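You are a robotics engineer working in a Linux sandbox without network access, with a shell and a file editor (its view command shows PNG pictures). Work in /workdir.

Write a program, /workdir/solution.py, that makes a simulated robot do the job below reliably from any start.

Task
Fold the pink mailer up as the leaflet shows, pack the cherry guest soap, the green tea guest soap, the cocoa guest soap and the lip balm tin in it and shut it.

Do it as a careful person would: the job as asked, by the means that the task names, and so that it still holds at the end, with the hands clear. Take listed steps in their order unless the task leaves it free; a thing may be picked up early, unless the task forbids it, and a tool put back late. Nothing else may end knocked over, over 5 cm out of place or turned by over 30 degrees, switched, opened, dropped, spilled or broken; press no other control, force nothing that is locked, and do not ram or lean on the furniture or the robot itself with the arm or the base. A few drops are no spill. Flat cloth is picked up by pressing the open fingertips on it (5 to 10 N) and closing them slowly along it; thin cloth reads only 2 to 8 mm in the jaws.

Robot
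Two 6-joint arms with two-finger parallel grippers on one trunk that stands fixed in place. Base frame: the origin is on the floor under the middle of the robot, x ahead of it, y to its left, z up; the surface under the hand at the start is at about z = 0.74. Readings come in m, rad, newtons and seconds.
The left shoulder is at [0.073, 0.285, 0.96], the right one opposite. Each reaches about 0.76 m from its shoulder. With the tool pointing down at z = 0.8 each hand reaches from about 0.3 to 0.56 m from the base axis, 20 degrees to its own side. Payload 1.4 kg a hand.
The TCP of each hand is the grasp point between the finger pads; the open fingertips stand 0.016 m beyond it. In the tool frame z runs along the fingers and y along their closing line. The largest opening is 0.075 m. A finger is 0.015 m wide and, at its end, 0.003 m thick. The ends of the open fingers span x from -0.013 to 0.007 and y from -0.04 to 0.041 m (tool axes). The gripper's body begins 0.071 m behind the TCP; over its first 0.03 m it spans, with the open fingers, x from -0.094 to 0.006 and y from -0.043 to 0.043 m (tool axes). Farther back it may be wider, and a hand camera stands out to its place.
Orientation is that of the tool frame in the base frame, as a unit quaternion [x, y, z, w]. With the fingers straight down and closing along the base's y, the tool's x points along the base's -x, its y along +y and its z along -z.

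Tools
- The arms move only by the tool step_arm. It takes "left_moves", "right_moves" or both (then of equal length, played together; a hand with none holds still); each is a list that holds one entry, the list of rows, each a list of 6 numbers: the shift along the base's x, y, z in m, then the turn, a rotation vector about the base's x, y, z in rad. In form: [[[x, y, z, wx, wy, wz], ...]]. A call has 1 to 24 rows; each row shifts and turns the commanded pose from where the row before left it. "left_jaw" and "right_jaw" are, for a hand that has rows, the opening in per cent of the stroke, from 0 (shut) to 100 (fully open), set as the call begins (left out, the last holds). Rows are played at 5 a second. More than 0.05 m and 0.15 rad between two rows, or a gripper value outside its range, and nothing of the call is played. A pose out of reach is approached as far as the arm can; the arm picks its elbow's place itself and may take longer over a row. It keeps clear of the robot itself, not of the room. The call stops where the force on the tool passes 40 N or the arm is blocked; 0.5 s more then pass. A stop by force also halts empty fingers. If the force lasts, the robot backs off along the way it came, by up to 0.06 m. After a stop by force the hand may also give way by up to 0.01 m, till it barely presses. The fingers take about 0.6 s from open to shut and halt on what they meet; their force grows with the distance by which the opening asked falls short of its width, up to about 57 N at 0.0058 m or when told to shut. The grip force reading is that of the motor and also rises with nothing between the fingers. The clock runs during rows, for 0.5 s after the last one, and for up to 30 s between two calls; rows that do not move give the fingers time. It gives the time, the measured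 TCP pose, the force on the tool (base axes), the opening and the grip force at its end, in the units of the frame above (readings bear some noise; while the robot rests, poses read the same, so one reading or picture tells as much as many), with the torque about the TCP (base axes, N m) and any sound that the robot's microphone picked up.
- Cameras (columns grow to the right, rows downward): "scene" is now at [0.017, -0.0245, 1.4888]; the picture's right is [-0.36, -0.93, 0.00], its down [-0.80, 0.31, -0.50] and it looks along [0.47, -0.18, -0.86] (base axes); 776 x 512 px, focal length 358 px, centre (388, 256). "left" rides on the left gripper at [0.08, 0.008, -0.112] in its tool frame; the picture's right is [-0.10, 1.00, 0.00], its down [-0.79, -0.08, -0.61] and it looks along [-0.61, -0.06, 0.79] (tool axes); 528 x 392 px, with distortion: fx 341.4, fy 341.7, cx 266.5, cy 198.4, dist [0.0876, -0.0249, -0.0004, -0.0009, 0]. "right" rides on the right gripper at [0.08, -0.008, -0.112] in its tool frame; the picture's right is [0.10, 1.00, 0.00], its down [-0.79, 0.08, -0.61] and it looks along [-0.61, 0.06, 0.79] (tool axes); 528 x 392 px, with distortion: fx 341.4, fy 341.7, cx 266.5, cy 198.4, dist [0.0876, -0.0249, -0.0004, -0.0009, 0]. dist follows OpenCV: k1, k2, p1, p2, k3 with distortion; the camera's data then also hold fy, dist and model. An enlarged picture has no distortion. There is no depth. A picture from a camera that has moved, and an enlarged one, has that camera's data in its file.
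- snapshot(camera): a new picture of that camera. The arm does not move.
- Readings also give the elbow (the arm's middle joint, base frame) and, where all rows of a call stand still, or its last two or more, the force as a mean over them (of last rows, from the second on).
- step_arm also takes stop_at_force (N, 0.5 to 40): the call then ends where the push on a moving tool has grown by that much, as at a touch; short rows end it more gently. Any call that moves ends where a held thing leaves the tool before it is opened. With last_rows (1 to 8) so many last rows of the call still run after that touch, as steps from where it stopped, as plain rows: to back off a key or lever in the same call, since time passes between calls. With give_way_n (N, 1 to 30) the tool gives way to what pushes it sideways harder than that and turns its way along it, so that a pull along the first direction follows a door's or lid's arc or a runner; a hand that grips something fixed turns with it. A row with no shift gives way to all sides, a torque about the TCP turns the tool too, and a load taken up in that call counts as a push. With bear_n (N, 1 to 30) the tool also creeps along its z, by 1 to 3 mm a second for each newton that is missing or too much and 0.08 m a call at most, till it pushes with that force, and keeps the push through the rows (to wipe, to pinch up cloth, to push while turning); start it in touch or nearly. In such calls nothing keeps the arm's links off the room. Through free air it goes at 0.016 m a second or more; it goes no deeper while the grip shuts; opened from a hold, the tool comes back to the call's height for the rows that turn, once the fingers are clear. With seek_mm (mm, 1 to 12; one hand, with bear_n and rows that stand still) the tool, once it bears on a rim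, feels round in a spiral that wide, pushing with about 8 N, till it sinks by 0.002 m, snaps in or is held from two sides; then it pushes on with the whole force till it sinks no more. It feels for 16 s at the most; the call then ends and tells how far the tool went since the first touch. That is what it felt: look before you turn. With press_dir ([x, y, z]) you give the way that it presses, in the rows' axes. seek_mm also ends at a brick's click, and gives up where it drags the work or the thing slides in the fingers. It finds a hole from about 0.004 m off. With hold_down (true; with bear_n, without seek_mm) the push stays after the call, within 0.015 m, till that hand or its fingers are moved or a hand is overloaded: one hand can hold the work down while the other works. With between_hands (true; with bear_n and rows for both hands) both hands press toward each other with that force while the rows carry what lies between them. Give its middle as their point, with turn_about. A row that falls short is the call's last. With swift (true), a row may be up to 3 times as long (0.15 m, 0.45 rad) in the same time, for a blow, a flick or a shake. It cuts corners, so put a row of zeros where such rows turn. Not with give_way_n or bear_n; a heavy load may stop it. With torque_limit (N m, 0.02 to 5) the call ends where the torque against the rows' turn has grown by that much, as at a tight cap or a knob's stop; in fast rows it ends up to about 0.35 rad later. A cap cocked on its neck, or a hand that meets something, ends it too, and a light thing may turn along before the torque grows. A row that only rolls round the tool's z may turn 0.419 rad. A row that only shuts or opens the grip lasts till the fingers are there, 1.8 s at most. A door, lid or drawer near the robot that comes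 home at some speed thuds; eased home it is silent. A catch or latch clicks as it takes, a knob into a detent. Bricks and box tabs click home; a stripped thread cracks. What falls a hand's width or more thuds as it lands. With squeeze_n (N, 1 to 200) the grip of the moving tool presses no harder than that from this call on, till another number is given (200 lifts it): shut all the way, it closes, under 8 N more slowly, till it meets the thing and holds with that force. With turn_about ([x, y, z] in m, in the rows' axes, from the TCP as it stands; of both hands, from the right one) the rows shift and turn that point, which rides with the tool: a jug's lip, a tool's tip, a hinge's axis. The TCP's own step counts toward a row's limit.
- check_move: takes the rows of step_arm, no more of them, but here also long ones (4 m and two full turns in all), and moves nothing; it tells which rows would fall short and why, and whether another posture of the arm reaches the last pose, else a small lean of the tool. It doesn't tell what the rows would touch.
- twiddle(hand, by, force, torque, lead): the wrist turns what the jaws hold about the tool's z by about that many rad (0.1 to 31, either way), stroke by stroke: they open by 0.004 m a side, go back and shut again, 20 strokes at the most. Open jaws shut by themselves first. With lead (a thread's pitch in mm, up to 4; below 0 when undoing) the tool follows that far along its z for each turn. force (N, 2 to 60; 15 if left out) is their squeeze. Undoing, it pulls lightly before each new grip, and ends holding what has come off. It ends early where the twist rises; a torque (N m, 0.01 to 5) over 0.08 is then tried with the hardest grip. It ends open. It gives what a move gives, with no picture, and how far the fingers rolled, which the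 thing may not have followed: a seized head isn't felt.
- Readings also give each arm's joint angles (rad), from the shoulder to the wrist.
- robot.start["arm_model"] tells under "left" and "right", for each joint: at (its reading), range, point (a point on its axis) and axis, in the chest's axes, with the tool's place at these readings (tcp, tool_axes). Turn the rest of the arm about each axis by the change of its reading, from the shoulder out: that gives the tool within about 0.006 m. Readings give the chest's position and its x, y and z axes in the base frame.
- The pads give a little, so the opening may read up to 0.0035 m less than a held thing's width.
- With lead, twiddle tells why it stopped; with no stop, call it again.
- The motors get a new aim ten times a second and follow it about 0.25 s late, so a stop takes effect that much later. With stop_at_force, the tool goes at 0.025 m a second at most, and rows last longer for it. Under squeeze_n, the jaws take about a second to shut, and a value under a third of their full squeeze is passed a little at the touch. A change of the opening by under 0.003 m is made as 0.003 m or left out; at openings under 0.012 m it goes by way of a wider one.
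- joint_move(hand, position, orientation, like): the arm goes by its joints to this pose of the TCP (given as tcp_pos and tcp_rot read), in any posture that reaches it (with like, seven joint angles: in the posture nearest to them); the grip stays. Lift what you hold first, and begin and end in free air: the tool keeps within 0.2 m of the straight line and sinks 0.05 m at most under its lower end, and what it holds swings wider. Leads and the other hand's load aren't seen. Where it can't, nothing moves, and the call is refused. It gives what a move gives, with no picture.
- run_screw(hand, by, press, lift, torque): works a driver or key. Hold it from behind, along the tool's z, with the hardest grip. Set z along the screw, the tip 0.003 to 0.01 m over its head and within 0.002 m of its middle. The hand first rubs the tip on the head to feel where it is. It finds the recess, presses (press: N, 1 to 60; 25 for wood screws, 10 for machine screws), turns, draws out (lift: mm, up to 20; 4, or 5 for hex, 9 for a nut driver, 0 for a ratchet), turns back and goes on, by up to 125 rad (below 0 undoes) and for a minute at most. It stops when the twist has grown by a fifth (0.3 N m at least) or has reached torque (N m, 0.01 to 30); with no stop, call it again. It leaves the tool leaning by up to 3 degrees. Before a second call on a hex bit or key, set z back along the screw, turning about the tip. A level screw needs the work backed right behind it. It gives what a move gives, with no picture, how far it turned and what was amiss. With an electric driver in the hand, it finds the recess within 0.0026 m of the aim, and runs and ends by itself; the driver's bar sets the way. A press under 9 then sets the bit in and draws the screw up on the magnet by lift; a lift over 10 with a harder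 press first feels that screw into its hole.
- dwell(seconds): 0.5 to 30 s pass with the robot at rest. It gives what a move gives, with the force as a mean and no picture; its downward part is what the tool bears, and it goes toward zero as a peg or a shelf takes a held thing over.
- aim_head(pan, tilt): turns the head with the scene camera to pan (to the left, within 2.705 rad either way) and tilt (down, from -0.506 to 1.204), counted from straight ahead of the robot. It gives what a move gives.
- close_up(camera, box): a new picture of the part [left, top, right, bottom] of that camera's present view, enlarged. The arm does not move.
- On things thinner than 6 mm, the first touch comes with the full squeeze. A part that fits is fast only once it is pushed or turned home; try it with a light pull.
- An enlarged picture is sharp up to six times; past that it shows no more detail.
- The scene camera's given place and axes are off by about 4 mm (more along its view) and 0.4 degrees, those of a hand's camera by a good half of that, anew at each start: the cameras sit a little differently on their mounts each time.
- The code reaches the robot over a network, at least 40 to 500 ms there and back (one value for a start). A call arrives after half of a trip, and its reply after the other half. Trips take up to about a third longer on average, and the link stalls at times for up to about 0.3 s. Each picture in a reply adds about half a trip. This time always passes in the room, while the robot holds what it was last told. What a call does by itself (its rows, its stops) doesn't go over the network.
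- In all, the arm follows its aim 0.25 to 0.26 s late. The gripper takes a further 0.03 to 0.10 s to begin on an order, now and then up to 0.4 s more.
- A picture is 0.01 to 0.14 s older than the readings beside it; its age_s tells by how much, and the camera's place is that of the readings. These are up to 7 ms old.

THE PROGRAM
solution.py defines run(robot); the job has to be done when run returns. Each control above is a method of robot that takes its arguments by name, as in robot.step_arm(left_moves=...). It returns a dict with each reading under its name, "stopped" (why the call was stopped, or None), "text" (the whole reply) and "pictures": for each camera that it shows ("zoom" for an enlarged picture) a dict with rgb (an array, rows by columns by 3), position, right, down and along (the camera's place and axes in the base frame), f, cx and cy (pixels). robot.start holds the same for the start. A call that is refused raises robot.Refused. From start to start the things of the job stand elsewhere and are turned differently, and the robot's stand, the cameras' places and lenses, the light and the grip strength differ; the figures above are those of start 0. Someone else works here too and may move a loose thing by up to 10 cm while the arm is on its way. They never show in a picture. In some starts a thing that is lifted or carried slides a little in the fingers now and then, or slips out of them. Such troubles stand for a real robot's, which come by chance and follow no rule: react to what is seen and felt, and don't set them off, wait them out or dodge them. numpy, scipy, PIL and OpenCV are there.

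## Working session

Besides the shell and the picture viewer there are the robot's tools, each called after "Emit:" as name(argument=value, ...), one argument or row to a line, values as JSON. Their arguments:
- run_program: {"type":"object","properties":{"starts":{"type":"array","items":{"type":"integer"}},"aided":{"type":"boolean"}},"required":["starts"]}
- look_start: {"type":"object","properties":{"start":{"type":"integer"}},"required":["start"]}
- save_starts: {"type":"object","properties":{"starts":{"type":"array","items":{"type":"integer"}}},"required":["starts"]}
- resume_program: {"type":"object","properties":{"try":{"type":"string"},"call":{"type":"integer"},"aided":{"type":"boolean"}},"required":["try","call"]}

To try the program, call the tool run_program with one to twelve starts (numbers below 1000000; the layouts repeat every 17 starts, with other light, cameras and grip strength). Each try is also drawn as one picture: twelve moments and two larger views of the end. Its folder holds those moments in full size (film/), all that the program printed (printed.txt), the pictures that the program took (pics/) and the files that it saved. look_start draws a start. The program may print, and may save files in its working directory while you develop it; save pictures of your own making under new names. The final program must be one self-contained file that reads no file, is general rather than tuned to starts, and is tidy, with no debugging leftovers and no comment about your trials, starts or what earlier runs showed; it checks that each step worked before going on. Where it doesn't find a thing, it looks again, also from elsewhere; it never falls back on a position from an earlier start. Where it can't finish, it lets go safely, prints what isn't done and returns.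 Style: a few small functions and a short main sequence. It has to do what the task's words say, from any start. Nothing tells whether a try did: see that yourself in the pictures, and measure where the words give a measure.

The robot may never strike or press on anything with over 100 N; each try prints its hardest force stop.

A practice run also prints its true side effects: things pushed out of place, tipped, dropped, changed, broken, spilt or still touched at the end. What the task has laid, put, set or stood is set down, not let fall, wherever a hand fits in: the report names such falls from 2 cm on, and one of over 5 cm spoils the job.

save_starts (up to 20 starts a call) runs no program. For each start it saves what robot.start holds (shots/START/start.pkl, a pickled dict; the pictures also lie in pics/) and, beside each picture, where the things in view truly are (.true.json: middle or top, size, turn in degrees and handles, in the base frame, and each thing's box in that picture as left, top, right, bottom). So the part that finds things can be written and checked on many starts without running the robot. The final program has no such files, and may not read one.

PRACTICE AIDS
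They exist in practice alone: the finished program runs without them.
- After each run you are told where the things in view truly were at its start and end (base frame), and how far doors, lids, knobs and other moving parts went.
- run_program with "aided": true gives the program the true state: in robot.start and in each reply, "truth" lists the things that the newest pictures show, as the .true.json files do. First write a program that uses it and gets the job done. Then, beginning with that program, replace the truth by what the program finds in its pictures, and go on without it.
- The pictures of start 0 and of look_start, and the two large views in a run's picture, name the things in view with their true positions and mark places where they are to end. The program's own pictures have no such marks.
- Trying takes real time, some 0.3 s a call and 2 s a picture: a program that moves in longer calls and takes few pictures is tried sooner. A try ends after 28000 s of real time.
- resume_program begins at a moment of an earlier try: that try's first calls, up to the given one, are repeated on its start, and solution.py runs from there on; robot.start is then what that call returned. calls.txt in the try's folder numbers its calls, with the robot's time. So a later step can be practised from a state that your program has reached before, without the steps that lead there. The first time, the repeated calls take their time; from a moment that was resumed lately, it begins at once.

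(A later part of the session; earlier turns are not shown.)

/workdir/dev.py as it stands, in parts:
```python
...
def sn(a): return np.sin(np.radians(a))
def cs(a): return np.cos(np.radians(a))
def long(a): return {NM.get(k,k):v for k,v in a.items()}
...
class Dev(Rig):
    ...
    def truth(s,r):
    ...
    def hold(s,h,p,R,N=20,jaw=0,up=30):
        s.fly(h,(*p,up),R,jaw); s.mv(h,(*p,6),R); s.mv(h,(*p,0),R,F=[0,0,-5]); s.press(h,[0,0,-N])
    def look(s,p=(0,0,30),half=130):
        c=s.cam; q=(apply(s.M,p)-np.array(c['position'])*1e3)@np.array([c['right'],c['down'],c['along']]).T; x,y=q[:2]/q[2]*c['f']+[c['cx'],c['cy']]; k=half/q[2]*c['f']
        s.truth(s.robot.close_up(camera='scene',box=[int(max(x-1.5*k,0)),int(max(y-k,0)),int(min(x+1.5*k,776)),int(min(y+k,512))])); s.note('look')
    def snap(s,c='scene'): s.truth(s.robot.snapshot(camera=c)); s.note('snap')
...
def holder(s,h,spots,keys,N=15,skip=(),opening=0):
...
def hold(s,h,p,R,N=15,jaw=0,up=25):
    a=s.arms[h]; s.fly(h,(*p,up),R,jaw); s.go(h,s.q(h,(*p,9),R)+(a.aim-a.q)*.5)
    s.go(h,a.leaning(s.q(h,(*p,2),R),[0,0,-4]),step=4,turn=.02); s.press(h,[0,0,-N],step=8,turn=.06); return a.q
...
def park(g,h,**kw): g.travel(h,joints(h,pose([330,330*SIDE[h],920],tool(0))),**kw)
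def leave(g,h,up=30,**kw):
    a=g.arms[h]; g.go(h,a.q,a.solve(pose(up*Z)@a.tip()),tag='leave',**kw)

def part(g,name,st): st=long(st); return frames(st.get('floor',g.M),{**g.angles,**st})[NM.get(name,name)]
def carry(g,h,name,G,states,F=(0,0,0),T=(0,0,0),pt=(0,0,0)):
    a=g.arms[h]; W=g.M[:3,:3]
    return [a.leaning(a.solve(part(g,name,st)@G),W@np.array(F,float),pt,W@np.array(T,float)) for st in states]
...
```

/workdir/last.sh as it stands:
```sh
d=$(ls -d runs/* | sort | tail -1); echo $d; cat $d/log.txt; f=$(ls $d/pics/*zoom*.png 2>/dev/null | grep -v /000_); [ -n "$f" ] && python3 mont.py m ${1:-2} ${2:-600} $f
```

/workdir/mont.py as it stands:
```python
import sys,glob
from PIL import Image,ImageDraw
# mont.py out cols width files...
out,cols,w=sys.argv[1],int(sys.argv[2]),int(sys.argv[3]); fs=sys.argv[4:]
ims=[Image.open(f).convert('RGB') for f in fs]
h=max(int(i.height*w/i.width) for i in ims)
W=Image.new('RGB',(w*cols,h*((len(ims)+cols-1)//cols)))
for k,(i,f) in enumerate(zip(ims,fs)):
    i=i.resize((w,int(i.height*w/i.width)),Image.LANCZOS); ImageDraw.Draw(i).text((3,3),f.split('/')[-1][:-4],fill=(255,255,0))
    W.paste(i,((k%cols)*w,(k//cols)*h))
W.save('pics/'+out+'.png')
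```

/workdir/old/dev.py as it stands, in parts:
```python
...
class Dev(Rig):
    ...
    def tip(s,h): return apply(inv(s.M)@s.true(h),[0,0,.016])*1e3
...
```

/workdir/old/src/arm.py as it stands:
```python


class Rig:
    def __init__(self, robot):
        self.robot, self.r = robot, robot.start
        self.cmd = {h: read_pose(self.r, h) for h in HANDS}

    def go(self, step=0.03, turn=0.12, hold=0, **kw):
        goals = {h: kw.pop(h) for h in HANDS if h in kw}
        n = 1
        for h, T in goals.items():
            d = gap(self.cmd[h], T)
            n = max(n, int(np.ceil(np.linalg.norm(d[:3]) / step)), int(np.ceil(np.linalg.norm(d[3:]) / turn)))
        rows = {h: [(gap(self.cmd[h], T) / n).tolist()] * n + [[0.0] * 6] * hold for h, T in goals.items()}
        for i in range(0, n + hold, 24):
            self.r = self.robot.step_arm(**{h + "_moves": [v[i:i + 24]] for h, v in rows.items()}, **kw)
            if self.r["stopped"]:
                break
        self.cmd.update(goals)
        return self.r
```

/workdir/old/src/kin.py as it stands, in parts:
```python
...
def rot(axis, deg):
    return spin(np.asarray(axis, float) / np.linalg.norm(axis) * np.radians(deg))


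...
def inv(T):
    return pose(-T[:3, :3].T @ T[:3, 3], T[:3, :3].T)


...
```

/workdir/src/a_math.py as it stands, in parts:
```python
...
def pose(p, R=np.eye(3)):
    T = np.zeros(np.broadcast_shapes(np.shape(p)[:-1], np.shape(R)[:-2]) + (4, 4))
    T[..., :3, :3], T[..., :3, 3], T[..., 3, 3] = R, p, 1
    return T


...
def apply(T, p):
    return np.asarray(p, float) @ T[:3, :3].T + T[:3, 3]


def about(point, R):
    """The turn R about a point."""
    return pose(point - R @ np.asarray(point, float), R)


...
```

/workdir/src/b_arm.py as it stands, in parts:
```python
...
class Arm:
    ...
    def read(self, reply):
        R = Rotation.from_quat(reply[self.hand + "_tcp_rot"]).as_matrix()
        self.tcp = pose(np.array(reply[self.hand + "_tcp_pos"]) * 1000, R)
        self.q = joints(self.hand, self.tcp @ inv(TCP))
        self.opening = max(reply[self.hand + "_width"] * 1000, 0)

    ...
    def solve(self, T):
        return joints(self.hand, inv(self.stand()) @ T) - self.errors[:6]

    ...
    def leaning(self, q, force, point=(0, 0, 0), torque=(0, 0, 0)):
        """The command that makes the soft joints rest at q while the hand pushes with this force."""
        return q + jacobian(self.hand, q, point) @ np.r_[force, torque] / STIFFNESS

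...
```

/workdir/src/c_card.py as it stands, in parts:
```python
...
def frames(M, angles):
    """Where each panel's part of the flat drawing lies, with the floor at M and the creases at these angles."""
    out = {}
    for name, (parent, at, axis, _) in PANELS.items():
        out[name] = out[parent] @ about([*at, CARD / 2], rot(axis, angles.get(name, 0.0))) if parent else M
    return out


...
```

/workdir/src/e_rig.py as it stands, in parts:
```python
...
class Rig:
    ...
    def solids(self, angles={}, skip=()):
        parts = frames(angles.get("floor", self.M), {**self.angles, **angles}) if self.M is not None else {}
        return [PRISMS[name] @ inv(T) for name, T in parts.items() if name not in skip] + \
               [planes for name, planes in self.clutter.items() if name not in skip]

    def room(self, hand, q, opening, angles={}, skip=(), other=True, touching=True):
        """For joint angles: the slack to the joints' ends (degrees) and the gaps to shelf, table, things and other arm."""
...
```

Emit:
resume_program(
  try="runs/047_start14",
  call=17,
  aided=true,
)

```text
start 14: the program crashed; ended at 38 s after 5 calls; force stops 0; side effects: mailer front is still touched; picture: runs/048_start14/film.png
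truly, at the start (base frame, m): pink mailer middle [0.412, -0.109, 0.741], turned -109.0 degrees; cherry guest soap middle [0.509, 0.232, 0.757], turned 64.0 degrees; pink mailer inside top [0.416, -0.11, 0.743], turned -109.0 degrees; green tea guest soap middle [0.419, 0.276, 0.757], turned 64.0 degrees; cocoa guest soap middle [0.371, -0.4, 0.757], turned -90.0 degrees; lip balm tin middle [0.471, -0.4, 0.757], turned -90.0 degrees; pink mailer right outer wall middle [0.367, -0.236, 0.741], turned to 0.0 degrees (shut 90.0, open 0.0); pink mailer right wall top middle [0.356, -0.269, 0.741], turned to 0.0 degrees (shut 90.0, open 0.0); pink mailer right inner wall middle [0.344, -0.302, 0.741], turned to 0.0 degrees (shut 90.0, open 0.0); pink mailer right back ear middle [0.458, -0.261, 0.741], turned to 0.0 degrees (shut 90.0, open 0.0); pink mailer right front ear middle [0.28, -0.199, 0.741], turned to -0.0 degrees (shut 90.0, open 0.0); sample board middle [0.421, -0.4, 0.744], turned -90.0 degrees; pink mailer back wall middle [0.502, -0.14, 0.741], turned to -0.0 degrees (shut 90.0, open 0.0); pink mailer front wall middle [0.322, -0.077, 0.741], turned to 0.0 degrees (shut 90.0, open 0.0); pink mailer right lid wing middle [0.554, -0.281, 0.741], turned to 0.0 degrees (shut 90.0, open 0.0); pink mailer left front ear middle [0.365, 0.044, 0.741], turned to -0.0 degrees (shut 90.0, open 0.0)
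truly, at the end (base frame, m): pink mailer middle [0.368, -0.077, 0.824], turned -109.0 degrees; cherry guest soap middle [0.509, 0.232, 0.757], turned 64.0 degrees; pink mailer inside top [0.37, -0.077, 0.82], turned -109.0 degrees; green tea guest soap middle [0.419, 0.276, 0.757], turned 64.0 degrees; cocoa guest soap middle [0.371, -0.401, 0.757], turned -90.0 degrees; lip balm tin middle [0.471, -0.401, 0.757], turned -90.0 degrees; pink mailer front wall middle [0.367, -0.081, 0.919], turned to 9.1 degrees (shut 90.0, open 0.0); pink mailer left front ear middle [0.409, 0.04, 0.924], turned to -0.0 degrees (shut 90.0, open 0.0); pink mailer right front ear middle [0.325, -0.203, 0.911], turned to -0.0 degrees (shut 90.0, open 0.0); pink mailer right inner wall middle [0.302, -0.27, 0.814], turned to 0.0 degrees (shut 90.0, open 0.0); pink mailer left outer wall middle [0.413, 0.05, 0.83], turned to 1.0 degrees (shut 90.0, open 0.0); pink mailer right wall top middle [0.313, -0.237, 0.816], turned to -0.0 degrees (shut 90.0, open 0.0); pink mailer left wall top middle [0.425, 0.083, 0.832], turned to -0.0 degrees (shut 90.0, open 0.0); pink mailer right outer wall middle [0.324, -0.204, 0.817], turned to 0.0 degrees (shut 90.0, open 0.0); pink mailer back wall middle [0.402, -0.085, 0.756], turned to 79.5 degrees (shut 90.0, open 0.0); pink mailer left inner wall middle [0.437, 0.115, 0.834], turned to -0.0 degrees (shut 90.0, open 0.0)
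truly, parts that move: pink mailer right outer wall turns from 90 (shut) to 0 (open) degrees: 0 at the start, 0 to 1.3 on the way, 0 at the end; pink mailer right wall top turns from 90 (shut) to 0 (open) degrees: 0 at the start, 0 to 0 on the way, -0 at the end; pink mailer right inner wall turns from 90 (shut) to 0 (open) degrees: 0 at the start, 0 to 0 on the way, 0 at the end; pink mailer right back ear turns from 90 (shut) to 0 (open) degrees: 0 at the start, 0 to 0 on the way, 0 at the end; pink mailer right front ear turns from 90 (shut) to 0 (open) degrees: -0 at the start, -0 to -0 on the way, -0 at the end; pink mailer back wall turns from 90 (shut) to 0 (open) degrees: -0 at the start, -0 to 84.5 on the way, 79.5 at the end; pink mailer front wall turns from 90 (shut) to 0 (open) degrees: 0 at the start, -0.6 to 9.1 on the way, 9.1 at the end; pink mailer right lid wing turns from 90 (shut) to 0 (open) degrees: 0 at the start, 0 to 0.1 on the way, 0.1 at the end
Traceback (most recent call last):
  File "solution.py", line 13, in run
    g.go(h,sw(95,0,10),tag='b95'); g.go(h,sw(108,-4,8),tag='b108');  g.look((60,0,90),190)
                                   ~~~~^^^^^^^^^^^^^^^^^^^^^^^^^^^
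  File "/workdir/src/e_rig.py", line 73, in go
    return self.play({hand: path or [self.arms[hand].aim]}, **options)
           ~~~~~~~~~^^^^^^^^^^^^^^^^^^^^^^^^^^^^^^^^^^^^^^^^^^^^^^^^^^
  File "<string>", line 52, in play
Exception: reach
```

```bash
cd /workdir; sh last.sh 2 600
```

```text
runs/048_start14
[[  0.4  -0.    0.9 -94.2]
 [  0.9   0.   -0.4  42.6]
 [ -0.    1.    0.    3.2]
 [  0.    0.    0.    1. ]]
18 b60 l[-11.6  43.4 134.3] P[-0.5  0.3  0.1] w2.2/59 F=6.7 B=53.7 M([0.453, -0.119, 0.794], -109.0, 54)
19 shift l[-14.7  40.9 133.5] P[-1.3  0.5  0.3] w2.2/59  M([0.337, -0.081, 0.794], -109.0, 54)
70 [ 55.1 103.3 165.3  17.1 206.7]
82 [ 41.8 131.7 158.4   7.2 192.9]
20 b82 l[ 48.3  42.3 153. ] P[ 1.2  1.2 -5.3] w2.2/59 F=8.3 B=71.4 M([0.368, -0.094, 0.802], -109.0, 72)
95 [ 13.1 181.2 154.4  10.4 170.1]
21 b95 l[ 83.5  42.1 159.3] P[-0.2  1.1 -5.2] w2.2/59 B=84.5 M([0.382, -0.099, 0.805], -109.0, 85)
108 [-194.5  -33.    -4.7  243.5  433.3]
22 b108 l[ 68.1  54.  182.1] P[0. 0. 0.] w2.2/60 F=9.1 B=79.5 M([0.368, -0.077, 0.824], -109.0, 87) [left hand out of reach, approached as far as the arm can: row 3 (row 3: joint 4 at its end (1 is at the shoulder); short by 0.01 m and 0.0 rad)]
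```

```bash
cd /workdir
cat > solution.py <<'E'
exec(open('/workdir/dev.py').read())
def run(robot):
    g=Dev(robot,14,('046_start14',12)); h='left'; o='right'; arm=g.arms[h]; M0=g.M=pose([412,-109,740],rot(Z,-19)); g.frozen=1
    up=lambda b,f:{'floor':g.M@about([64,0,1.5],rot(Y,b)),'F':f,'B':b}
    G=inv(part(g,'F',up(g.angles['back'],g.angles['front'])))@arm.tip(); pt=apply(inv(G),[-64,40,1.5])
    def sw(b,f,P,Mf=0): 
        H=(250-Mf+P*128*cs(b))/(128*sn(b)); q=carry(g,h,'F',G,[up(b,f)],F=[H,0,-P],pt=pt,T=[0,Mf,0])[0]
        print(b,g.room(h,q,3,long(up(b,f)),['front']),file=g.log); return q
    g.go(h,*carry(g,h,'F',G,[up(35,8)],F=[0,0,-1]),tag='b35')
    leave(g,o,25)
    g.M=M0@pose([-110,0,0])
    g.go(h,*carry(g,h,'F',G,[up(35,8)],F=[-1,0,-2]),tag='shift')
    plan=((50,12,4,100),(70,5,5,50),(90,-8,6,-80),(108,-20,6,-200))
    keys=[(carry(g,h,'F',G,[up(b,f)])[0],3,up(b,f)) for b,f,_,_ in plan]+[(sw(*plan[-1]),3,up(112,-20))]
    g.angles.update(back=35,lid=0); M=g.M
    P,H=g.holder(o,[(u,v,abs(v)/100+u/200) for u in (170,190,210) for v in (-80,-50,-20)],keys,N=14)
    st=up(35,8); solids=g.solids; g.solids=lambda a={},skip=():solids({**long(st),**a},skip)
    hq=g.hold(o,P,H,N=14); g.solids=solids
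    for p in plan: g.go(h,sw(*p),tag=f'b{p[0]}')
    g.look((60,0,90),190)
    g.go(h,*carry(g,h,'F',G,[up(82,0)],F=[0,0,-2]),tag='b80')
    a=g.arms[o]; T=a.tip(); g.go(o,a.q,a.solve(pose(g.M[:3,:3]@[0,-40,30])@T),a.solve(pose(g.M[:3,:3]@[-20,-150,90])@T),tag='leave')
    st=up(82,0); g.solids=lambda a={},skip=():solids({**long(st),**a},skip); park(g,o); g.solids=solids
    way=[]
    for b,f,u in ((62,0,-90),(44,10,-50),(25,35,-20),(8,60,-10)):
        g.M=M0@pose([u,0,0]); way+=carry(g,h,'F',G,[up(b,f)],F=[0,0,-1],T=[0,150,0])
    g.go(h,*way,*carry(g,h,'F',G,[{'F':f} for f in (80,95,108)],F=[0,0,-4],T=[0,250,0]),tag='fold')
    g.go(h,*carry(g,h,'F',G,[{'F':88}],F=[0,0,-2]),tag='relax')
    g.frozen=0; g.truth(g.reply); g.look((0,0,90),190)
    G=inv(part(g,'F',{}))@arm.tip(); print(G,file=g.log)
    pickle.dump(G,open('/workdir/G.pkl','wb'))
E
```

```text
(no output)
```

Emit:
resume_program(
  try="runs/046_start14",
  call=12,
  aided=true,
)

```text
start 14: the program ran to its end; ended at 51 s after 18 calls; force stops 0; side effects: mailer front is still touched; picture: runs/049_start14/film.png
truly, at the start (base frame, m): pink mailer middle [0.412, -0.109, 0.741], turned -109.0 degrees; cherry guest soap middle [0.509, 0.232, 0.757], turned 64.0 degrees; pink mailer inside top [0.416, -0.11, 0.743], turned -109.0 degrees; green tea guest soap middle [0.419, 0.276, 0.757], turned 64.0 degrees; cocoa guest soap middle [0.371, -0.4, 0.757], turned -90.0 degrees; lip balm tin middle [0.471, -0.4, 0.757], turned -90.0 degrees; pink mailer right outer wall middle [0.367, -0.236, 0.741], turned to 0.0 degrees (shut 90.0, open 0.0); pink mailer right wall top middle [0.356, -0.269, 0.741], turned to 0.0 degrees (shut 90.0, open 0.0); pink mailer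 right inner wall middle [0.344, -0.302, 0.741], turned to 0.0 degrees (shut 90.0, open 0.0); pink mailer right back ear middle [0.458, -0.261, 0.741], turned to 0.0 degrees (shut 90.0, open 0.0); pink mailer right front ear middle [0.28, -0.199, 0.741], turned to -0.0 degrees (shut 90.0, open 0.0); sample board middle [0.421, -0.4, 0.744], turned -90.0 degrees; pink mailer back wall middle [0.502, -0.14, 0.741], turned to -0.0 degrees (shut 90.0, open 0.0); pink mailer front wall middle [0.322, -0.077, 0.741], turned to 0.0 degrees (shut 90.0, open 0.0); pink mailer right lid wing middle [0.554, -0.281, 0.741], turned to 0.0 degrees (shut 90.0, open 0.0); pink mailer left front ear middle [0.365, 0.044, 0.741], turned to -0.0 degrees (shut 90.0, open 0.0)
truly, at the end (base frame, m): pink mailer middle [0.404, -0.109, 0.742], turned -109.0 degrees; cherry guest soap middle [0.509, 0.232, 0.757], turned 64.0 degrees; pink mailer inside top [0.408, -0.11, 0.743], turned -109.0 degrees; green tea guest soap middle [0.419, 0.276, 0.757], turned 64.0 degrees; cocoa guest soap middle [0.371, -0.4, 0.757], turned -90.0 degrees; lip balm tin middle [0.471, -0.4, 0.757], turned -90.0 degrees; pink mailer front wall middle [0.343, -0.088, 0.773], turned to 87.6 degrees (shut 90.0, open 0.0); pink mailer left front ear middle [0.385, 0.034, 0.772], turned to -0.0 degrees (shut 90.0, open 0.0); pink mailer left outer wall middle [0.448, 0.019, 0.742], turned to 0.6 degrees (shut 90.0, open 0.0); pink mailer left wall top middle [0.46, 0.052, 0.742], turned to -0.0 degrees (shut 90.0, open 0.0); pink mailer back wall middle [0.488, -0.138, 0.763], turned to 40.8 degrees (shut 90.0, open 0.0); pink mailer left back ear middle [0.528, -0.016, 0.761], turned to 0.2 degrees (shut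 90.0, open 0.0); pink mailer left inner wall middle [0.471, 0.084, 0.742], turned to -0.0 degrees (shut 90.0, open 0.0); pink mailer right front ear middle [0.301, -0.209, 0.773], turned to -0.0 degrees (shut 90.0, open 0.0); pink mailer right inner wall middle [0.338, -0.302, 0.744], turned to -0.0 degrees (shut 90.0, open 0.0); pink mailer right outer wall middle [0.361, -0.237, 0.743], turned to 0.5 degrees (shut 90.0, open 0.0)
truly, parts that move: pink mailer right outer wall turns from 90 (shut) to 0 (open) degrees: 0 at the start, 0 to 1.3 on the way, 0.5 at the end; pink mailer right wall top turns from 90 (shut) to 0 (open) degrees: 0 at the start, 0 to 0 on the way, -0 at the end; pink mailer right inner wall turns from 90 (shut) to 0 (open) degrees: 0 at the start, 0 to 0 on the way, -0 at the end; pink mailer right back ear turns from 90 (shut) to 0 (open) degrees: 0 at the start, 0 to 0 on the way, 0 at the end; pink mailer right front ear turns from 90 (shut) to 0 (open) degrees: -0 at the start, -0 to -0 on the way, -0 at the end; pink mailer back wall turns from 90 (shut) to 0 (open) degrees: -0 at the start, -0 to 103.6 on the way, 40.8 at the end; pink mailer front wall turns from 90 (shut) to 0 (open) degrees: 0 at the start, -15 to 106.2 on the way, 87.6 at the end; pink mailer right lid wing turns from 90 (shut) to 0 (open) degrees: 0 at the start, 0 to 0.1 on the way, 0.1 at the end
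```

```bash
cd /workdir; sh last.sh 2 600
```

```text
runs/049_start14
13 b35 l[-62.7  41.5  98.3] P[-1.4  0.4  1.4] w2.2/60 B=35.7 F=7.5 M([0.424, -0.113, 0.78], -109.0, 36)
14 leave r[86.4  2.8 15.4] P[ 0.6 -0.8  1. ] B=34.8 LID=0.8
15 shift l[-66.3  41.6  91. ] P[-1.4  0.4 -1. ] w2.2/59 F=11.1 B=31.2 M([0.322, -0.075, 0.777], -109.0, 32)
108 [ 18.1 203.  165.2  14.3  55.9]
   holder right [190. -20.] lean 20 toward 120 lag 0.06 [ 34.9 248.2  33.8  30.8  38.3] 0.8s
16  r[192.4 -17.6  29.5] P[-0.2 -0.3 -1.3] LID=0.9 B=31.2 M([0.321, -0.075, 0.777], -109.0, 32)
17  r[191.5 -18.4  15.9] P[-0.1  0.2 -3.1] 
18  r[189.2 -23.1   3.1] P[ 0.   0.6 -4.7] 
19 press r[189.8 -24.7   1.8] P[ -0.1   0.  -12.9] 
50 [ 46.1  52.3 149.2  20.7 170.9]
20 b50 l[-33.2  43.  125.6] P[ 3.5 -0.2 -3.8] w2.2/59 LID=2.9 F=13.2 B=44.7 M([0.332, -0.08, 0.792], -109.0, 48)
70 [ 56.2 115.7 169.8  19.2 109.6]
21 b70 l[  6.1  43.7 147.1] P[ 2.4  0.8 -1.4] w2.2/59 LID=0.4 F=11.4 B=64.1 M([0.347, -0.085, 0.8], -109.0, 64)
90 [ 39.1 162.1 173.1  13.5  75.5]
22 b90 l[ 51.4  44.1 159.2] P[ 3.3  0.1 -4.3] w2.2/58 F=0.3 B=83.5 M([0.366, -0.091, 0.805], -109.0, 84)
108 [ 18.1 203.  165.2  14.3  39.1]
23 b108 l[ 99.3  44.4 156.9] P[ 2.1  0.5 -2.8] w2.2/59 F=-14.9 B=103.5 ro=0.8 M([0.388, -0.098, 0.804], -109.0, 104)
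24 look  
25 b80 l[ 41.3  41.  159.1] P[ 0.8 -0.5 -3.3] w2.2/59 F=2.7 B=80.1 lo=0.7 M([0.363, -0.09, 0.805], -109.0, 80)
26 leave r[ 173.4 -172.5   87.6] P[-0.2 -0.4  0.4] 
27  r[ 112.  -236.2  175.5] P[-0.4 -0.4  0.7] 
28 fold l[-53.6  39.4  32.7] P[-0.9  0.5 -1.2] w2.4/59 F=106.2 B=40.8 M([0.404, -0.109, 0.742], -109.0, 0)
29 relax l[-62.   39.3  34. ] P[ 0.4 -0.5 -3.7] w2.2/59 F=87.7
30 look  
[[  0.4   0.    0.9 -96.5]
 [  0.9   0.   -0.4  41.9]
 [ -0.    1.   -0.    2.4]
 [  0.    0.    0.    1. ]]
```

View /workdir/runs/049_start14/film.png

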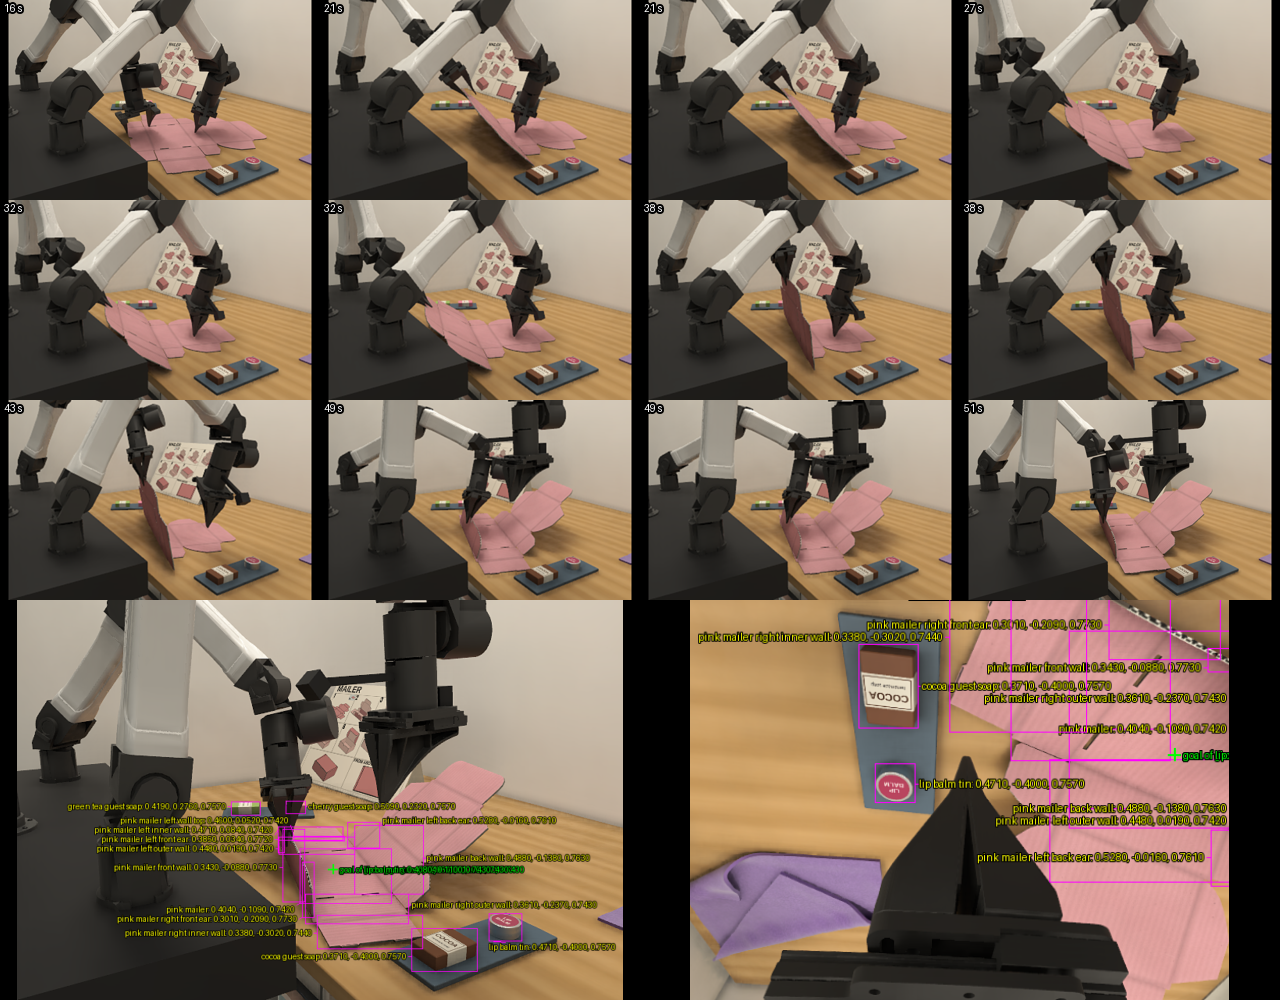

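```bash
cd /workdir; ls runs/049_start14 runs/049_start14/film; cat runs/049_start14/calls.txt | tail -8
```

```text
runs/049_start14:
calls.txt
film
film.png
log.txt
pics
printed.txt
solution.py
states.pkl

runs/049_start14/film:
00_16s.png
01_21s.png
02_21s.png
03_27s.png
04_32s.png
05_32s.png
06_38s.png
07_38s.png
08_43s.png
09_49s.png
10_49s.png
11_51s.png
23 38.5 s step_arm
24 38.7 s close_up
25 40.2 s step_arm
26 42.6 s step_arm
27 45.6 s step_arm
28 49.5 s step_arm
29 50.9 s step_arm
30 51.0 s close_up
```

```bash
cd /workdir; cat > solution.py <<'E'
exec(open('/workdir/dev.py').read())
def run(robot):
    g=Dev(robot,14,('049_start14',27)); h='left'; o='right'; arm=g.arms[h]; M0=pose([412,-109,740],rot(Z,-19)); g.frozen=1
    G=pickle.load(open('/workdir/G.pkl','rb'))
    up=lambda b,f:{'floor':g.M@about([64,0,1.5],rot(Y,b)),'F':f,'B':78}
    for b,f,u in ((72,0,-100),(62,0,-90),(53,5,-70),(44,10,-50),(35,22,-35),(25,35,-20),(8,60,-10)):
        g.M=M0@pose([u,0,0]); print(g.room(o,g.arms[o].q,0,long(up(b,f)),other=False,touching=False),file=g.log)
        g.go(h,*carry(g,h,'F',G,[up(b,f)],F=[0,0,-1],T=[0,150,0]))
    g.go(h,*carry(g,h,'F',G,[{'F':f} for f in (80,95,108)],F=[0,0,-4],T=[0,250,0]),tag='fold')
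    g.go(h,*carry(g,h,'F',G,[{'F':88}],F=[0,0,-2]),tag='relax')
    g.frozen=0; g.truth(g.reply); g.look((0,0,90),190)
E
```

```text
(no output)
```

Emit:
resume_program(
  try="runs/049_start14",
  call=27,
  aided=true,
)

```text
start 14: the program ran to its end; ended at 56 s after 10 calls; force stops 0; side effects: mailer front is still touched; picture: runs/050_start14/film.png
truly, at the start (base frame, m): pink mailer middle [0.412, -0.109, 0.741], turned -109.0 degrees; cherry guest soap middle [0.509, 0.232, 0.757], turned 64.0 degrees; pink mailer inside top [0.416, -0.11, 0.743], turned -109.0 degrees; green tea guest soap middle [0.419, 0.276, 0.757], turned 64.0 degrees; cocoa guest soap middle [0.371, -0.4, 0.757], turned -90.0 degrees; lip balm tin middle [0.471, -0.4, 0.757], turned -90.0 degrees; pink mailer right outer wall middle [0.367, -0.236, 0.741], turned to 0.0 degrees (shut 90.0, open 0.0); pink mailer right wall top middle [0.356, -0.269, 0.741], turned to 0.0 degrees (shut 90.0, open 0.0); pink mailer right inner wall middle [0.344, -0.302, 0.741], turned to 0.0 degrees (shut 90.0, open 0.0); pink mailer right back ear middle [0.458, -0.261, 0.741], turned to 0.0 degrees (shut 90.0, open 0.0); pink mailer right front ear middle [0.28, -0.199, 0.741], turned to -0.0 degrees (shut 90.0, open 0.0); sample board middle [0.421, -0.4, 0.744], turned -90.0 degrees; pink mailer back wall middle [0.502, -0.14, 0.741], turned to -0.0 degrees (shut 90.0, open 0.0); pink mailer front wall middle [0.322, -0.077, 0.741], turned to 0.0 degrees (shut 90.0, open 0.0); pink mailer right lid wing middle [0.554, -0.281, 0.741], turned to 0.0 degrees (shut 90.0, open 0.0); pink mailer left front ear middle [0.365, 0.044, 0.741], turned to -0.0 degrees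 (shut 90.0, open 0.0)
truly, at the end (base frame, m): pink mailer middle [0.404, -0.107, 0.742], turned -109.0 degrees; cherry guest soap middle [0.509, 0.232, 0.757], turned 64.0 degrees; pink mailer inside top [0.408, -0.109, 0.744], turned -109.0 degrees; green tea guest soap middle [0.419, 0.276, 0.757], turned 64.0 degrees; cocoa guest soap middle [0.371, -0.4, 0.757], turned -90.0 degrees; lip balm tin middle [0.471, -0.4, 0.757], turned -90.0 degrees; pink mailer front wall middle [0.343, -0.086, 0.773], turned to 88.0 degrees (shut 90.0, open 0.0); pink mailer left front ear middle [0.385, 0.036, 0.772], turned to -0.0 degrees (shut 90.0, open 0.0); pink mailer left outer wall middle [0.449, 0.02, 0.742], turned to 0.6 degrees (shut 90.0, open 0.0); pink mailer left wall top middle [0.46, 0.053, 0.742], turned to -0.0 degrees (shut 90.0, open 0.0); pink mailer back wall middle [0.488, -0.136, 0.763], turned to 40.4 degrees (shut 90.0, open 0.0); pink mailer left back ear middle [0.529, -0.014, 0.761], turned to 0.2 degrees (shut 90.0, open 0.0); pink mailer left inner wall middle [0.471, 0.086, 0.742], turned to -0.0 degrees (shut 90.0, open 0.0); pink mailer right front ear middle [0.301, -0.207, 0.773], turned to -0.0 degrees (shut 90.0, open 0.0); pink mailer right inner wall middle [0.338, -0.3, 0.745], turned to -0.0 degrees (shut 90.0, open 0.0); pink mailer right outer wall middle [0.36, -0.235, 0.744], turned to 0.5 degrees (shut 90.0, open 0.0)
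truly, parts that move: pink mailer right outer wall turns from 90 (shut) to 0 (open) degrees: 0 at the start, 0 to 1.3 on the way, 0.5 at the end; pink mailer right wall top turns from 90 (shut) to 0 (open) degrees: 0 at the start, 0 to 0 on the way, -0 at the end; pink mailer right inner wall turns from 90 (shut) to 0 (open) degrees: 0 at the start, 0 to 0 on the way, -0 at the end; pink mailer right back ear turns from 90 (shut) to 0 (open) degrees: 0 at the start, 0 to 0 on the way, 0 at the end; pink mailer right front ear turns from 90 (shut) to 0 (open) degrees: -0 at the start, -0 to -0 on the way, -0 at the end; pink mailer back wall turns from 90 (shut) to 0 (open) degrees: -0 at the start, -0 to 103.6 on the way, 40.4 at the end; pink mailer front wall turns from 90 (shut) to 0 (open) degrees: 0 at the start, -15 to 106.8 on the way, 88 at the end; pink mailer right lid wing turns from 90 (shut) to 0 (open) degrees: 0 at the start, 0 to 0.1 on the way, 0.1 at the end
```

```bash
cd /workdir; sh last.sh 2 600
```

```text
runs/050_start14
[ 22.4 141.6 175.4  89.7  99. ]
28  l[ 10.3  42.5 154.4] P[ 1.9 -0.9 -4. ] w2.2/59 F=1.6 B=72.3 M([0.355, -0.087, 0.803], -109.0, 73)
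[ 22.4 141.2 175.2 101.8  99. ]
29  l[-11.2  43.7 141.4] P[ 0.5 -0.4 -1.7] w2.2/59 F=3.3 B=60 M([0.361, -0.088, 0.798], -109.0, 60)
[ 22.5 141.1 175.2 105.9  99. ]
30  l[-28.4  42.5 132.5] P[ 1.8 -1.1 -3.2] w2.2/60 F=4.6 B=54.1 M([0.373, -0.092, 0.794], -109.0, 54)
[ 22.5 141.1 175.2 111.6  99. ]
31  l[-45.   42.5 123.2] P[ 3.4 -2.1 -5.5] w2.2/60 F=5.1 B=48.4 M([0.383, -0.095, 0.791], -108.0, 49)
[ 22.5 141.  175.2 121.9  99. ]
32  l[-54.8  42.9 111.3] P[ 2. -2. -6.] w2.2/59 F=13.4 B=41.1 M([0.391, -0.1, 0.784], -109.0, 41)
[ 22.5 141.  175.2 135.   99. ]
33  l[-60.7  41.4  98.3] P[ 2.5 -2.6 -7.7] w2.2/59 F=22.7 B=40.5 M([0.404, -0.106, 0.778], -109.0, 34)
[ 22.5 140.9 175.2 103.7  99. ]
34  l[-70.2  40.4  56.9] P[-1.2 -0.5 -2.4] w2.2/59 F=52.8 M([0.408, -0.109, 0.756], -110.0, 12)
35 fold l[-53.7  40.7  32.5] P[-0.9  0.5 -1.1] w2.2/59 F=106.8 M([0.404, -0.108, 0.742], -109.0, 0)
36 relax l[-62.7  40.6  34. ] P[ 0.3 -0.2 -3.1] w2.2/59 F=88 M([0.404, -0.107, 0.742], -109.0, 0)
37 look  
```

```bash
cd /workdir
cat > solution.py <<'E'
exec(open('/workdir/dev.py').read())
def run(robot):
    g=Dev(robot,14,('050_start14',37)); h='left'; o='right'; arm=g.arms[h]; g.frozen=1
    G=pickle.load(open('/workdir/G.pkl','rb'))
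    def to(fs,T=0,F=-3,**kw): g.go(h,*carry(g,h,'F',G,[{'F':f} for f in fs],F=[0,0,F],T=[0,T,0]),**kw)
    def free():
        to([70,55],tag='back'); to([55],F=0,jaw=60,rest=2,tag='free'); g.snap('left'); f=g.angles['front']; to([max(f,45)],F=0); to([max(f,45)],F=0,jaw=0,rest=2)
    free()
    to([70,90,108],250,tag='108'); robot.dwell(seconds=25); g.robot.n+=1
    free()
    for i in range(3): to([70,90,108],250,tag='108'); to([80,60])
    free()
    to([70,90,108,125],300,tag='125'); to([100])
    free()
    q=carry(g,h,'F',G,[{'F':140}],F=[0,0,-3],T=[0,300,0])[0]; print(g.room(h,q,3),file=g.log)
    if g.room(h,q,3)[0]>2:
        to([70,90,108,125,140],300,tag='140'); to([120,100])
        free()
E
```

```text
(no output)
```

Emit:
resume_program(
  try="runs/050_start14",
  call=37,
  aided=true,
)

```text
start 14: the program crashed; ended at 119 s after 24 calls; force stops 0; side effects: mailer front is still touched; picture: runs/051_start14/film.png
truly, at the start (base frame, m): pink mailer middle [0.412, -0.109, 0.741], turned -109.0 degrees; cherry guest soap middle [0.509, 0.232, 0.757], turned 64.0 degrees; pink mailer inside top [0.416, -0.11, 0.743], turned -109.0 degrees; green tea guest soap middle [0.419, 0.276, 0.757], turned 64.0 degrees; cocoa guest soap middle [0.371, -0.4, 0.757], turned -90.0 degrees; lip balm tin middle [0.471, -0.4, 0.757], turned -90.0 degrees; pink mailer right outer wall middle [0.367, -0.236, 0.741], turned to 0.0 degrees (shut 90.0, open 0.0); pink mailer right wall top middle [0.356, -0.269, 0.741], turned to 0.0 degrees (shut 90.0, open 0.0); pink mailer right inner wall middle [0.344, -0.302, 0.741], turned to 0.0 degrees (shut 90.0, open 0.0); pink mailer right back ear middle [0.458, -0.261, 0.741], turned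 to 0.0 degrees (shut 90.0, open 0.0); pink mailer right front ear middle [0.28, -0.199, 0.741], turned to -0.0 degrees (shut 90.0, open 0.0); sample board middle [0.421, -0.4, 0.744], turned -90.0 degrees; pink mailer back wall middle [0.502, -0.14, 0.741], turned to -0.0 degrees (shut 90.0, open 0.0); pink mailer front wall middle [0.322, -0.077, 0.741], turned to 0.0 degrees (shut 90.0, open 0.0); pink mailer right lid wing middle [0.554, -0.281, 0.741], turned to 0.0 degrees (shut 90.0, open 0.0); pink mailer left front ear middle [0.365, 0.044, 0.741], turned to -0.0 degrees (shut 90.0, open 0.0)
truly, at the end (base frame, m): pink mailer middle [0.395, -0.109, 0.767], turned -109.0 degrees; cherry guest soap middle [0.509, 0.232, 0.757], turned 64.0 degrees; pink mailer inside top [0.399, -0.11, 0.767], turned -109.0 degrees; green tea guest soap middle [0.419, 0.276, 0.757], turned 64.0 degrees; cocoa guest soap middle [0.371, -0.4, 0.757], turned -90.0 degrees; lip balm tin middle [0.471, -0.4, 0.757], turned -90.0 degrees; pink mailer front wall middle [0.348, -0.094, 0.821], turned to 86.9 degrees (shut 90.0, open 0.0); pink mailer left front ear middle [0.389, 0.028, 0.822], turned to -0.0 degrees (shut 90.0, open 0.0); pink mailer left outer wall middle [0.438, 0.019, 0.769], turned to 0.3 degrees (shut 90.0, open 0.0); pink mailer left wall top middle [0.449, 0.052, 0.77], turned to -0.0 degrees (shut 90.0, open 0.0); pink mailer right front ear middle [0.307, -0.216, 0.819], turned to -0.0 degrees (shut 90.0, open 0.0); pink mailer back wall middle [0.479, -0.137, 0.752], turned to 39.6 degrees (shut 90.0, open 0.0); pink mailer right inner wall middle [0.33, -0.303, 0.766], turned to -0.0 degrees (shut 90.0, open 0.0); pink mailer left inner wall middle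 [0.46, 0.084, 0.77], turned to -0.0 degrees (shut 90.0, open 0.0); pink mailer left back ear middle [0.519, -0.015, 0.753], turned to 0.2 degrees (shut 90.0, open 0.0); pink mailer right wall top middle [0.341, -0.27, 0.766], turned to -0.0 degrees (shut 90.0, open 0.0)
truly, parts that move: pink mailer right outer wall turns from 90 (shut) to 0 (open) degrees: 0 at the start, 0 to 0.5 on the way, 0 at the end; pink mailer right wall top turns from 90 (shut) to 0 (open) degrees: 0 at the start, 0 to 0 on the way, -0 at the end; pink mailer right inner wall turns from 90 (shut) to 0 (open) degrees: 0 at the start, 0 to 0 on the way, -0 at the end; pink mailer right back ear turns from 90 (shut) to 0 (open) degrees: 0 at the start, 0 to 0 on the way, 0 at the end; pink mailer right front ear turns from 90 (shut) to 0 (open) degrees: -0 at the start, -0 to -0 on the way, -0 at the end; pink mailer back wall turns from 90 (shut) to 0 (open) degrees: -0 at the start, -0 to 80 on the way, 39.6 at the end; pink mailer front wall turns from 90 (shut) to 0 (open) degrees: 0 at the start, 0 to 107.1 on the way, 86.9 at the end; pink mailer right lid wing turns from 90 (shut) to 0 (open) degrees: 0 at the start, 0 to 0 on the way, 0 at the end
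Traceback (most recent call last):
  File "solution.py", line 13, in run
    to([70,90,108,125],300,tag='125'); to([100])
    ~~^^^^^^^^^^^^^^^^^^^^^^^^^^^^^^^
  File "solution.py", line 5, in to
    def to(fs,T=0,F=-3,**kw): g.go(h,*carry(g,h,'F',G,[{'F':f} for f in fs],F=[0,0,F],T=[0,T,0]),**kw)
                              ~~~~^^^^^^^^^^^^^^^^^^^^^^^^^^^^^^^^^^^^^^^^^^^^^^^^^^^^^^^^^^^^^^^^^^^^
  File "/workdir/src/e_rig.py", line 73, in go
    return self.play({hand: path or [self.arms[hand].aim]}, **options)
           ~~~~~~~~~^^^^^^^^^^^^^^^^^^^^^^^^^^^^^^^^^^^^^^^^^^^^^^^^^^
  File "<string>", line 52, in play
Exception: reach
```

```bash
cd /workdir; sh last.sh 2 600
```

```text
runs/051_start14
38 back l[-82.6  41.3  27.3] P[-0.9  0.6 -1.3] w2.2/59 F=55.6 M([0.405, -0.107, 0.742], -109.0, 0)
39 free l[-82.8  40.9  27.8] P[ 0.9 -0.4 -0.8] w60.1/0 F=52.8
40 snap  
41  l[-81.6  40.   30.3] P[-0.3  0.4  1. ] w60.1/0 
42  l[-81.6  40.1  30.4] P[ 0.7 -0.3 -0.2] w2.4/59 B=40 M([0.408, -0.108, 0.743], -109.0, 1)
43 108 l[-52.9  39.5  34.4] P[-0.9  0.5 -0.7] w2.4/59 F=106.6 ro=0.3 M([0.406, -0.11, 0.742], -109.0, 0)
45 back l[-82.   38.4  28.5] P[-0.6  0.7 -1.9] w2.4/59 F=55 M([0.405, -0.111, 0.742], -110.0, 0)
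46 free l[-81.3  40.   28.7] P[-1.1  0.7  1.5] w59.8/0 
47 snap  
48  l[-81.4  40.1  28.6] P[-1.1  0.7  1.5] w59.8/0 
49  l[-80.7  40.   29.2] P[-1.4  0.9  1.7] w2.4/60 
50 108 l[-53.8  40.5  34.9] P[-0.9  0.5 -0.8] w2.4/59 F=106.7 M([0.404, -0.11, 0.741], -109.0, 0)
51  l[-80.   40.   31.1] P[ 1.4 -0.2 -3.7] w2.5/59 F=60.8 M([0.405, -0.11, 0.742], -109.0, 0)
52 108 l[-53.   39.1  35.6] P[-0.9  0.5 -2. ] w2.5/59 F=107 M([0.404, -0.112, 0.741], -109.0, 0)
53  l[-80.4  38.8  31.4] P[ 3.1 -1.2 -6.1] w2.5/59 F=60.7 M([0.404, -0.112, 0.742], -109.0, 0)
54 108 l[-54.6  39.2  36. ] P[-0.7  0.5 -1.7] w2.5/59 F=107.1 M([0.403, -0.111, 0.742], -109.0, 0)
55  l[-77.6  38.6  32.2] P[ 1.  -0.2 -3.8] w2.5/59 F=60.1 M([0.407, -0.113, 0.742], -109.0, 0)
56 back l[-79.8  38.9  30.2] P[-1.8  1.2  0.1] w2.5/59 F=55 M([0.409, -0.113, 0.742], -109.0, 0)
57 free l[-82.2  41.7  27.9] P[-1.5  0.9  2.3] w59.8/0  M([0.408, -0.113, 0.742], -109.0, 0)
58 snap  
59  l[-82.2  41.7  27.9] P[-1.5  0.9  2.3] w59.8/0 
60  l[-79.3  41.1  30.3] P[-1.6  0.6  1.8] w2.5/60 F=54.3 B=39.5
61 125 l[-56.6  41.4  87.5] P[0. 0. 0.] w2.5/59 F=86.9 M([0.395, -0.109, 0.767], -109.0, 22) [left hand out of reach, approached as far as the arm can: row 13 (row 13: joint 4 at its end (1 is at the shoulder); short by 0.01 m and 0.0 rad)]
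```

```bash
cd /workdir
cat > solution.py <<'E'
exec(open('/workdir/dev.py').read())
def run(robot):
    g=Dev(robot,14,('050_start14',37)); h='left'; o='right'; arm=g.arms[h]; g.frozen=1
    G=pickle.load(open('/workdir/G.pkl','rb'))
    def to(fs,T=0,F=-3,**kw): g.go(h,*carry(g,h,'F',G,[{'F':f} for f in fs],F=[0,0,F],T=[0,T,0]),**kw)
    to([70,55,45],F=-2); to([35],F=-2); to([25],F=-2); to([45,60,75,100],T=150)
    R=g.M[:3,:3].T@(part(g,'F',{'F':92})@G)[:3,:3]; pt=np.array([0,-12.5*np.sign(R[0,1]),0])
    def at(f,r=50,F=0): 
        p=apply(frames(np.eye(4),{'front':f})['front'],[-64-r,40,-.5]); return arm.leaning(g.q(h,p-R@pt,R),g.M[:3,:3]@[sn(f),0,cs(f)]*F,pt)
    keys=[(at(f),25,{'F':f}) for f in (100,130,165)]
    P,H=g.holder(o,[(u,v,abs(v)/100) for u in (30,45) for v in (-80,-60,-40)],keys,N=15)
    hq=g.hold(o,P,H,N=15)
    g.go(h,at(100,42,3),jaw=25,rest=1)
    for pk in (125,145,160,172):
        g.go(h,*[at(f,50,4) for f in np.linspace(100,pk,5)],step=15,rest=1,tag=f'pk{pk}')
        g.go(h,*[at(f,50) for f in np.linspace(pk,pk*.5,5)],step=15,tag='back'); g.go(h,at(pk*.5-8,50),rest=1,tag='rest')
    g.look((0,0,90),190)
E
```

```text
(no output)
```

Emit:
resume_program(
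  try="runs/050_start14",
  call=37,
  aided=true,
)

```text
start 14: the program crashed; ended at 60 s after 3 calls; force stops 0; side effects: mailer front is still touched; picture: runs/052_start14/film.png
truly, at the start (base frame, m): pink mailer middle [0.412, -0.109, 0.741], turned -109.0 degrees; cherry guest soap middle [0.509, 0.232, 0.757], turned 64.0 degrees; pink mailer inside top [0.416, -0.11, 0.743], turned -109.0 degrees; green tea guest soap middle [0.419, 0.276, 0.757], turned 64.0 degrees; cocoa guest soap middle [0.371, -0.4, 0.757], turned -90.0 degrees; lip balm tin middle [0.471, -0.4, 0.757], turned -90.0 degrees; pink mailer right outer wall middle [0.367, -0.236, 0.741], turned to 0.0 degrees (shut 90.0, open 0.0); pink mailer right wall top middle [0.356, -0.269, 0.741], turned to 0.0 degrees (shut 90.0, open 0.0); pink mailer right inner wall middle [0.344, -0.302, 0.741], turned to 0.0 degrees (shut 90.0, open 0.0); pink mailer right back ear middle [0.458, -0.261, 0.741], turned to 0.0 degrees (shut 90.0, open 0.0); pink mailer right front ear middle [0.28, -0.199, 0.741], turned to -0.0 degrees (shut 90.0, open 0.0); sample board middle [0.421, -0.4, 0.744], turned -90.0 degrees; pink mailer back wall middle [0.502, -0.14, 0.741], turned to -0.0 degrees (shut 90.0, open 0.0); pink mailer front wall middle [0.322, -0.077, 0.741], turned to 0.0 degrees (shut 90.0, open 0.0); pink mailer right lid wing middle [0.554, -0.281, 0.741], turned to 0.0 degrees (shut 90.0, open 0.0); pink mailer left front ear middle [0.365, 0.044, 0.741], turned to -0.0 degrees (shut 90.0, open 0.0)
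truly, at the end (base frame, m): pink mailer middle [0.407, -0.105, 0.741], turned -109.0 degrees; cherry guest soap middle [0.509, 0.232, 0.757], turned 64.0 degrees; pink mailer inside top [0.411, -0.106, 0.743], turned -109.0 degrees; green tea guest soap middle [0.419, 0.276, 0.757], turned 64.0 degrees; cocoa guest soap middle [0.371, -0.4, 0.757], turned -90.0 degrees; lip balm tin middle [0.471, -0.4, 0.757], turned -90.0 degrees; pink mailer front wall middle [0.323, -0.076, 0.76], turned to 36.0 degrees (shut 90.0, open 0.0); pink mailer left front ear middle [0.366, 0.045, 0.759], turned to -0.0 degrees (shut 90.0, open 0.0); pink mailer left outer wall middle [0.451, 0.023, 0.742], turned to 0.5 degrees (shut 90.0, open 0.0); pink mailer left wall top middle [0.463, 0.056, 0.742], turned to -0.0 degrees (shut 90.0, open 0.0); pink mailer right front ear middle [0.282, -0.198, 0.759], turned to -0.0 degrees (shut 90.0, open 0.0); pink mailer left inner wall middle [0.474, 0.088, 0.742], turned to -0.0 degrees (shut 90.0, open 0.0); pink mailer right inner wall middle [0.341, -0.298, 0.742], turned to -0.0 degrees (shut 90.0, open 0.0); pink mailer back wall middle [0.491, -0.134, 0.762], turned to 40.0 degrees (shut 90.0, open 0.0); pink mailer right wall top middle [0.352, -0.266, 0.742], turned to -0.0 degrees (shut 90.0, open 0.0); pink mailer left back ear middle [0.532, -0.012, 0.761], turned to 0.2 degrees (shut 90.0, open 0.0)
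truly, parts that move: pink mailer right outer wall turns from 90 (shut) to 0 (open) degrees: 0 at the start, 0 to 0.5 on the way, 0.5 at the end; pink mailer right wall top turns from 90 (shut) to 0 (open) degrees: 0 at the start, 0 to 0 on the way, -0 at the end; pink mailer right inner wall turns from 90 (shut) to 0 (open) degrees: 0 at the start, 0 to 0 on the way, -0 at the end; pink mailer right back ear turns from 90 (shut) to 0 (open) degrees: 0 at the start, 0 to 0 on the way, 0 at the end; pink mailer right front ear turns from 90 (shut) to 0 (open) degrees: -0 at the start, -0 to -0 on the way, -0 at the end; pink mailer back wall turns from 90 (shut) to 0 (open) degrees: -0 at the start, -0 to 40.4 on the way, 40 at the end; pink mailer front wall turns from 90 (shut) to 0 (open) degrees: 0 at the start, 0 to 88 on the way, 36 at the end; pink mailer right lid wing turns from 90 (shut) to 0 (open) degrees: 0 at the start, 0 to 0 on the way, 0 at the end
Traceback (most recent call last):
  File "solution.py", line 6, in run
    to([70,55,45],F=-2); to([35],F=-2); to([25],F=-2); to([45,60,75,100],T=150)
                                        ~~^^^^^^^^^^^
  File "solution.py", line 5, in to
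    def to(fs,T=0,F=-3,**kw): g.go(h,*carry(g,h,'F',G,[{'F':f} for f in fs],F=[0,0,F],T=[0,T,0]),**kw)
                              ~~~~^^^^^^^^^^^^^^^^^^^^^^^^^^^^^^^^^^^^^^^^^^^^^^^^^^^^^^^^^^^^^^^^^^^^
  File "/workdir/src/e_rig.py", line 73, in go
    return self.play({hand: path or [self.arms[hand].aim]}, **options)
           ~~~~~~~~~^^^^^^^^^^^^^^^^^^^^^^^^^^^^^^^^^^^^^^^^^^^^^^^^^^
  File "<string>", line 52, in play
Exception: reach
```

```bash
cd /workdir; sh last.sh 2 600
```

```text
runs/052_start14
38  l[-87.6  43.7  23.8] P[-3.5  1.6  2.7] w2.2/59 F=46.2 B=40 M([0.406, -0.104, 0.742], -109.0, 0)
39  l[-90.5  42.8  19.3] P[-1.8  0.6  0.3] w2.2/59 F=36 M([0.407, -0.105, 0.741], -109.0, 0)
40  l[-90.5  42.8  19.2] P[0. 0. 0.] w2.2/59  [left hand out of reach, approached as far as the arm can: row 1 (row 1: the arm would meet the robot's body; short by 0.005 m and 0.087 rad)]
```

```bash
cd /workdir; sed -i 's/to(\[70,55,45\],F=-2); to(\[35\],F=-2); to(\[25\],F=-2); to(\[45,60,75,100\],T=150)/to([100],T=100)/' solution.py
```

```text
(no output)
```

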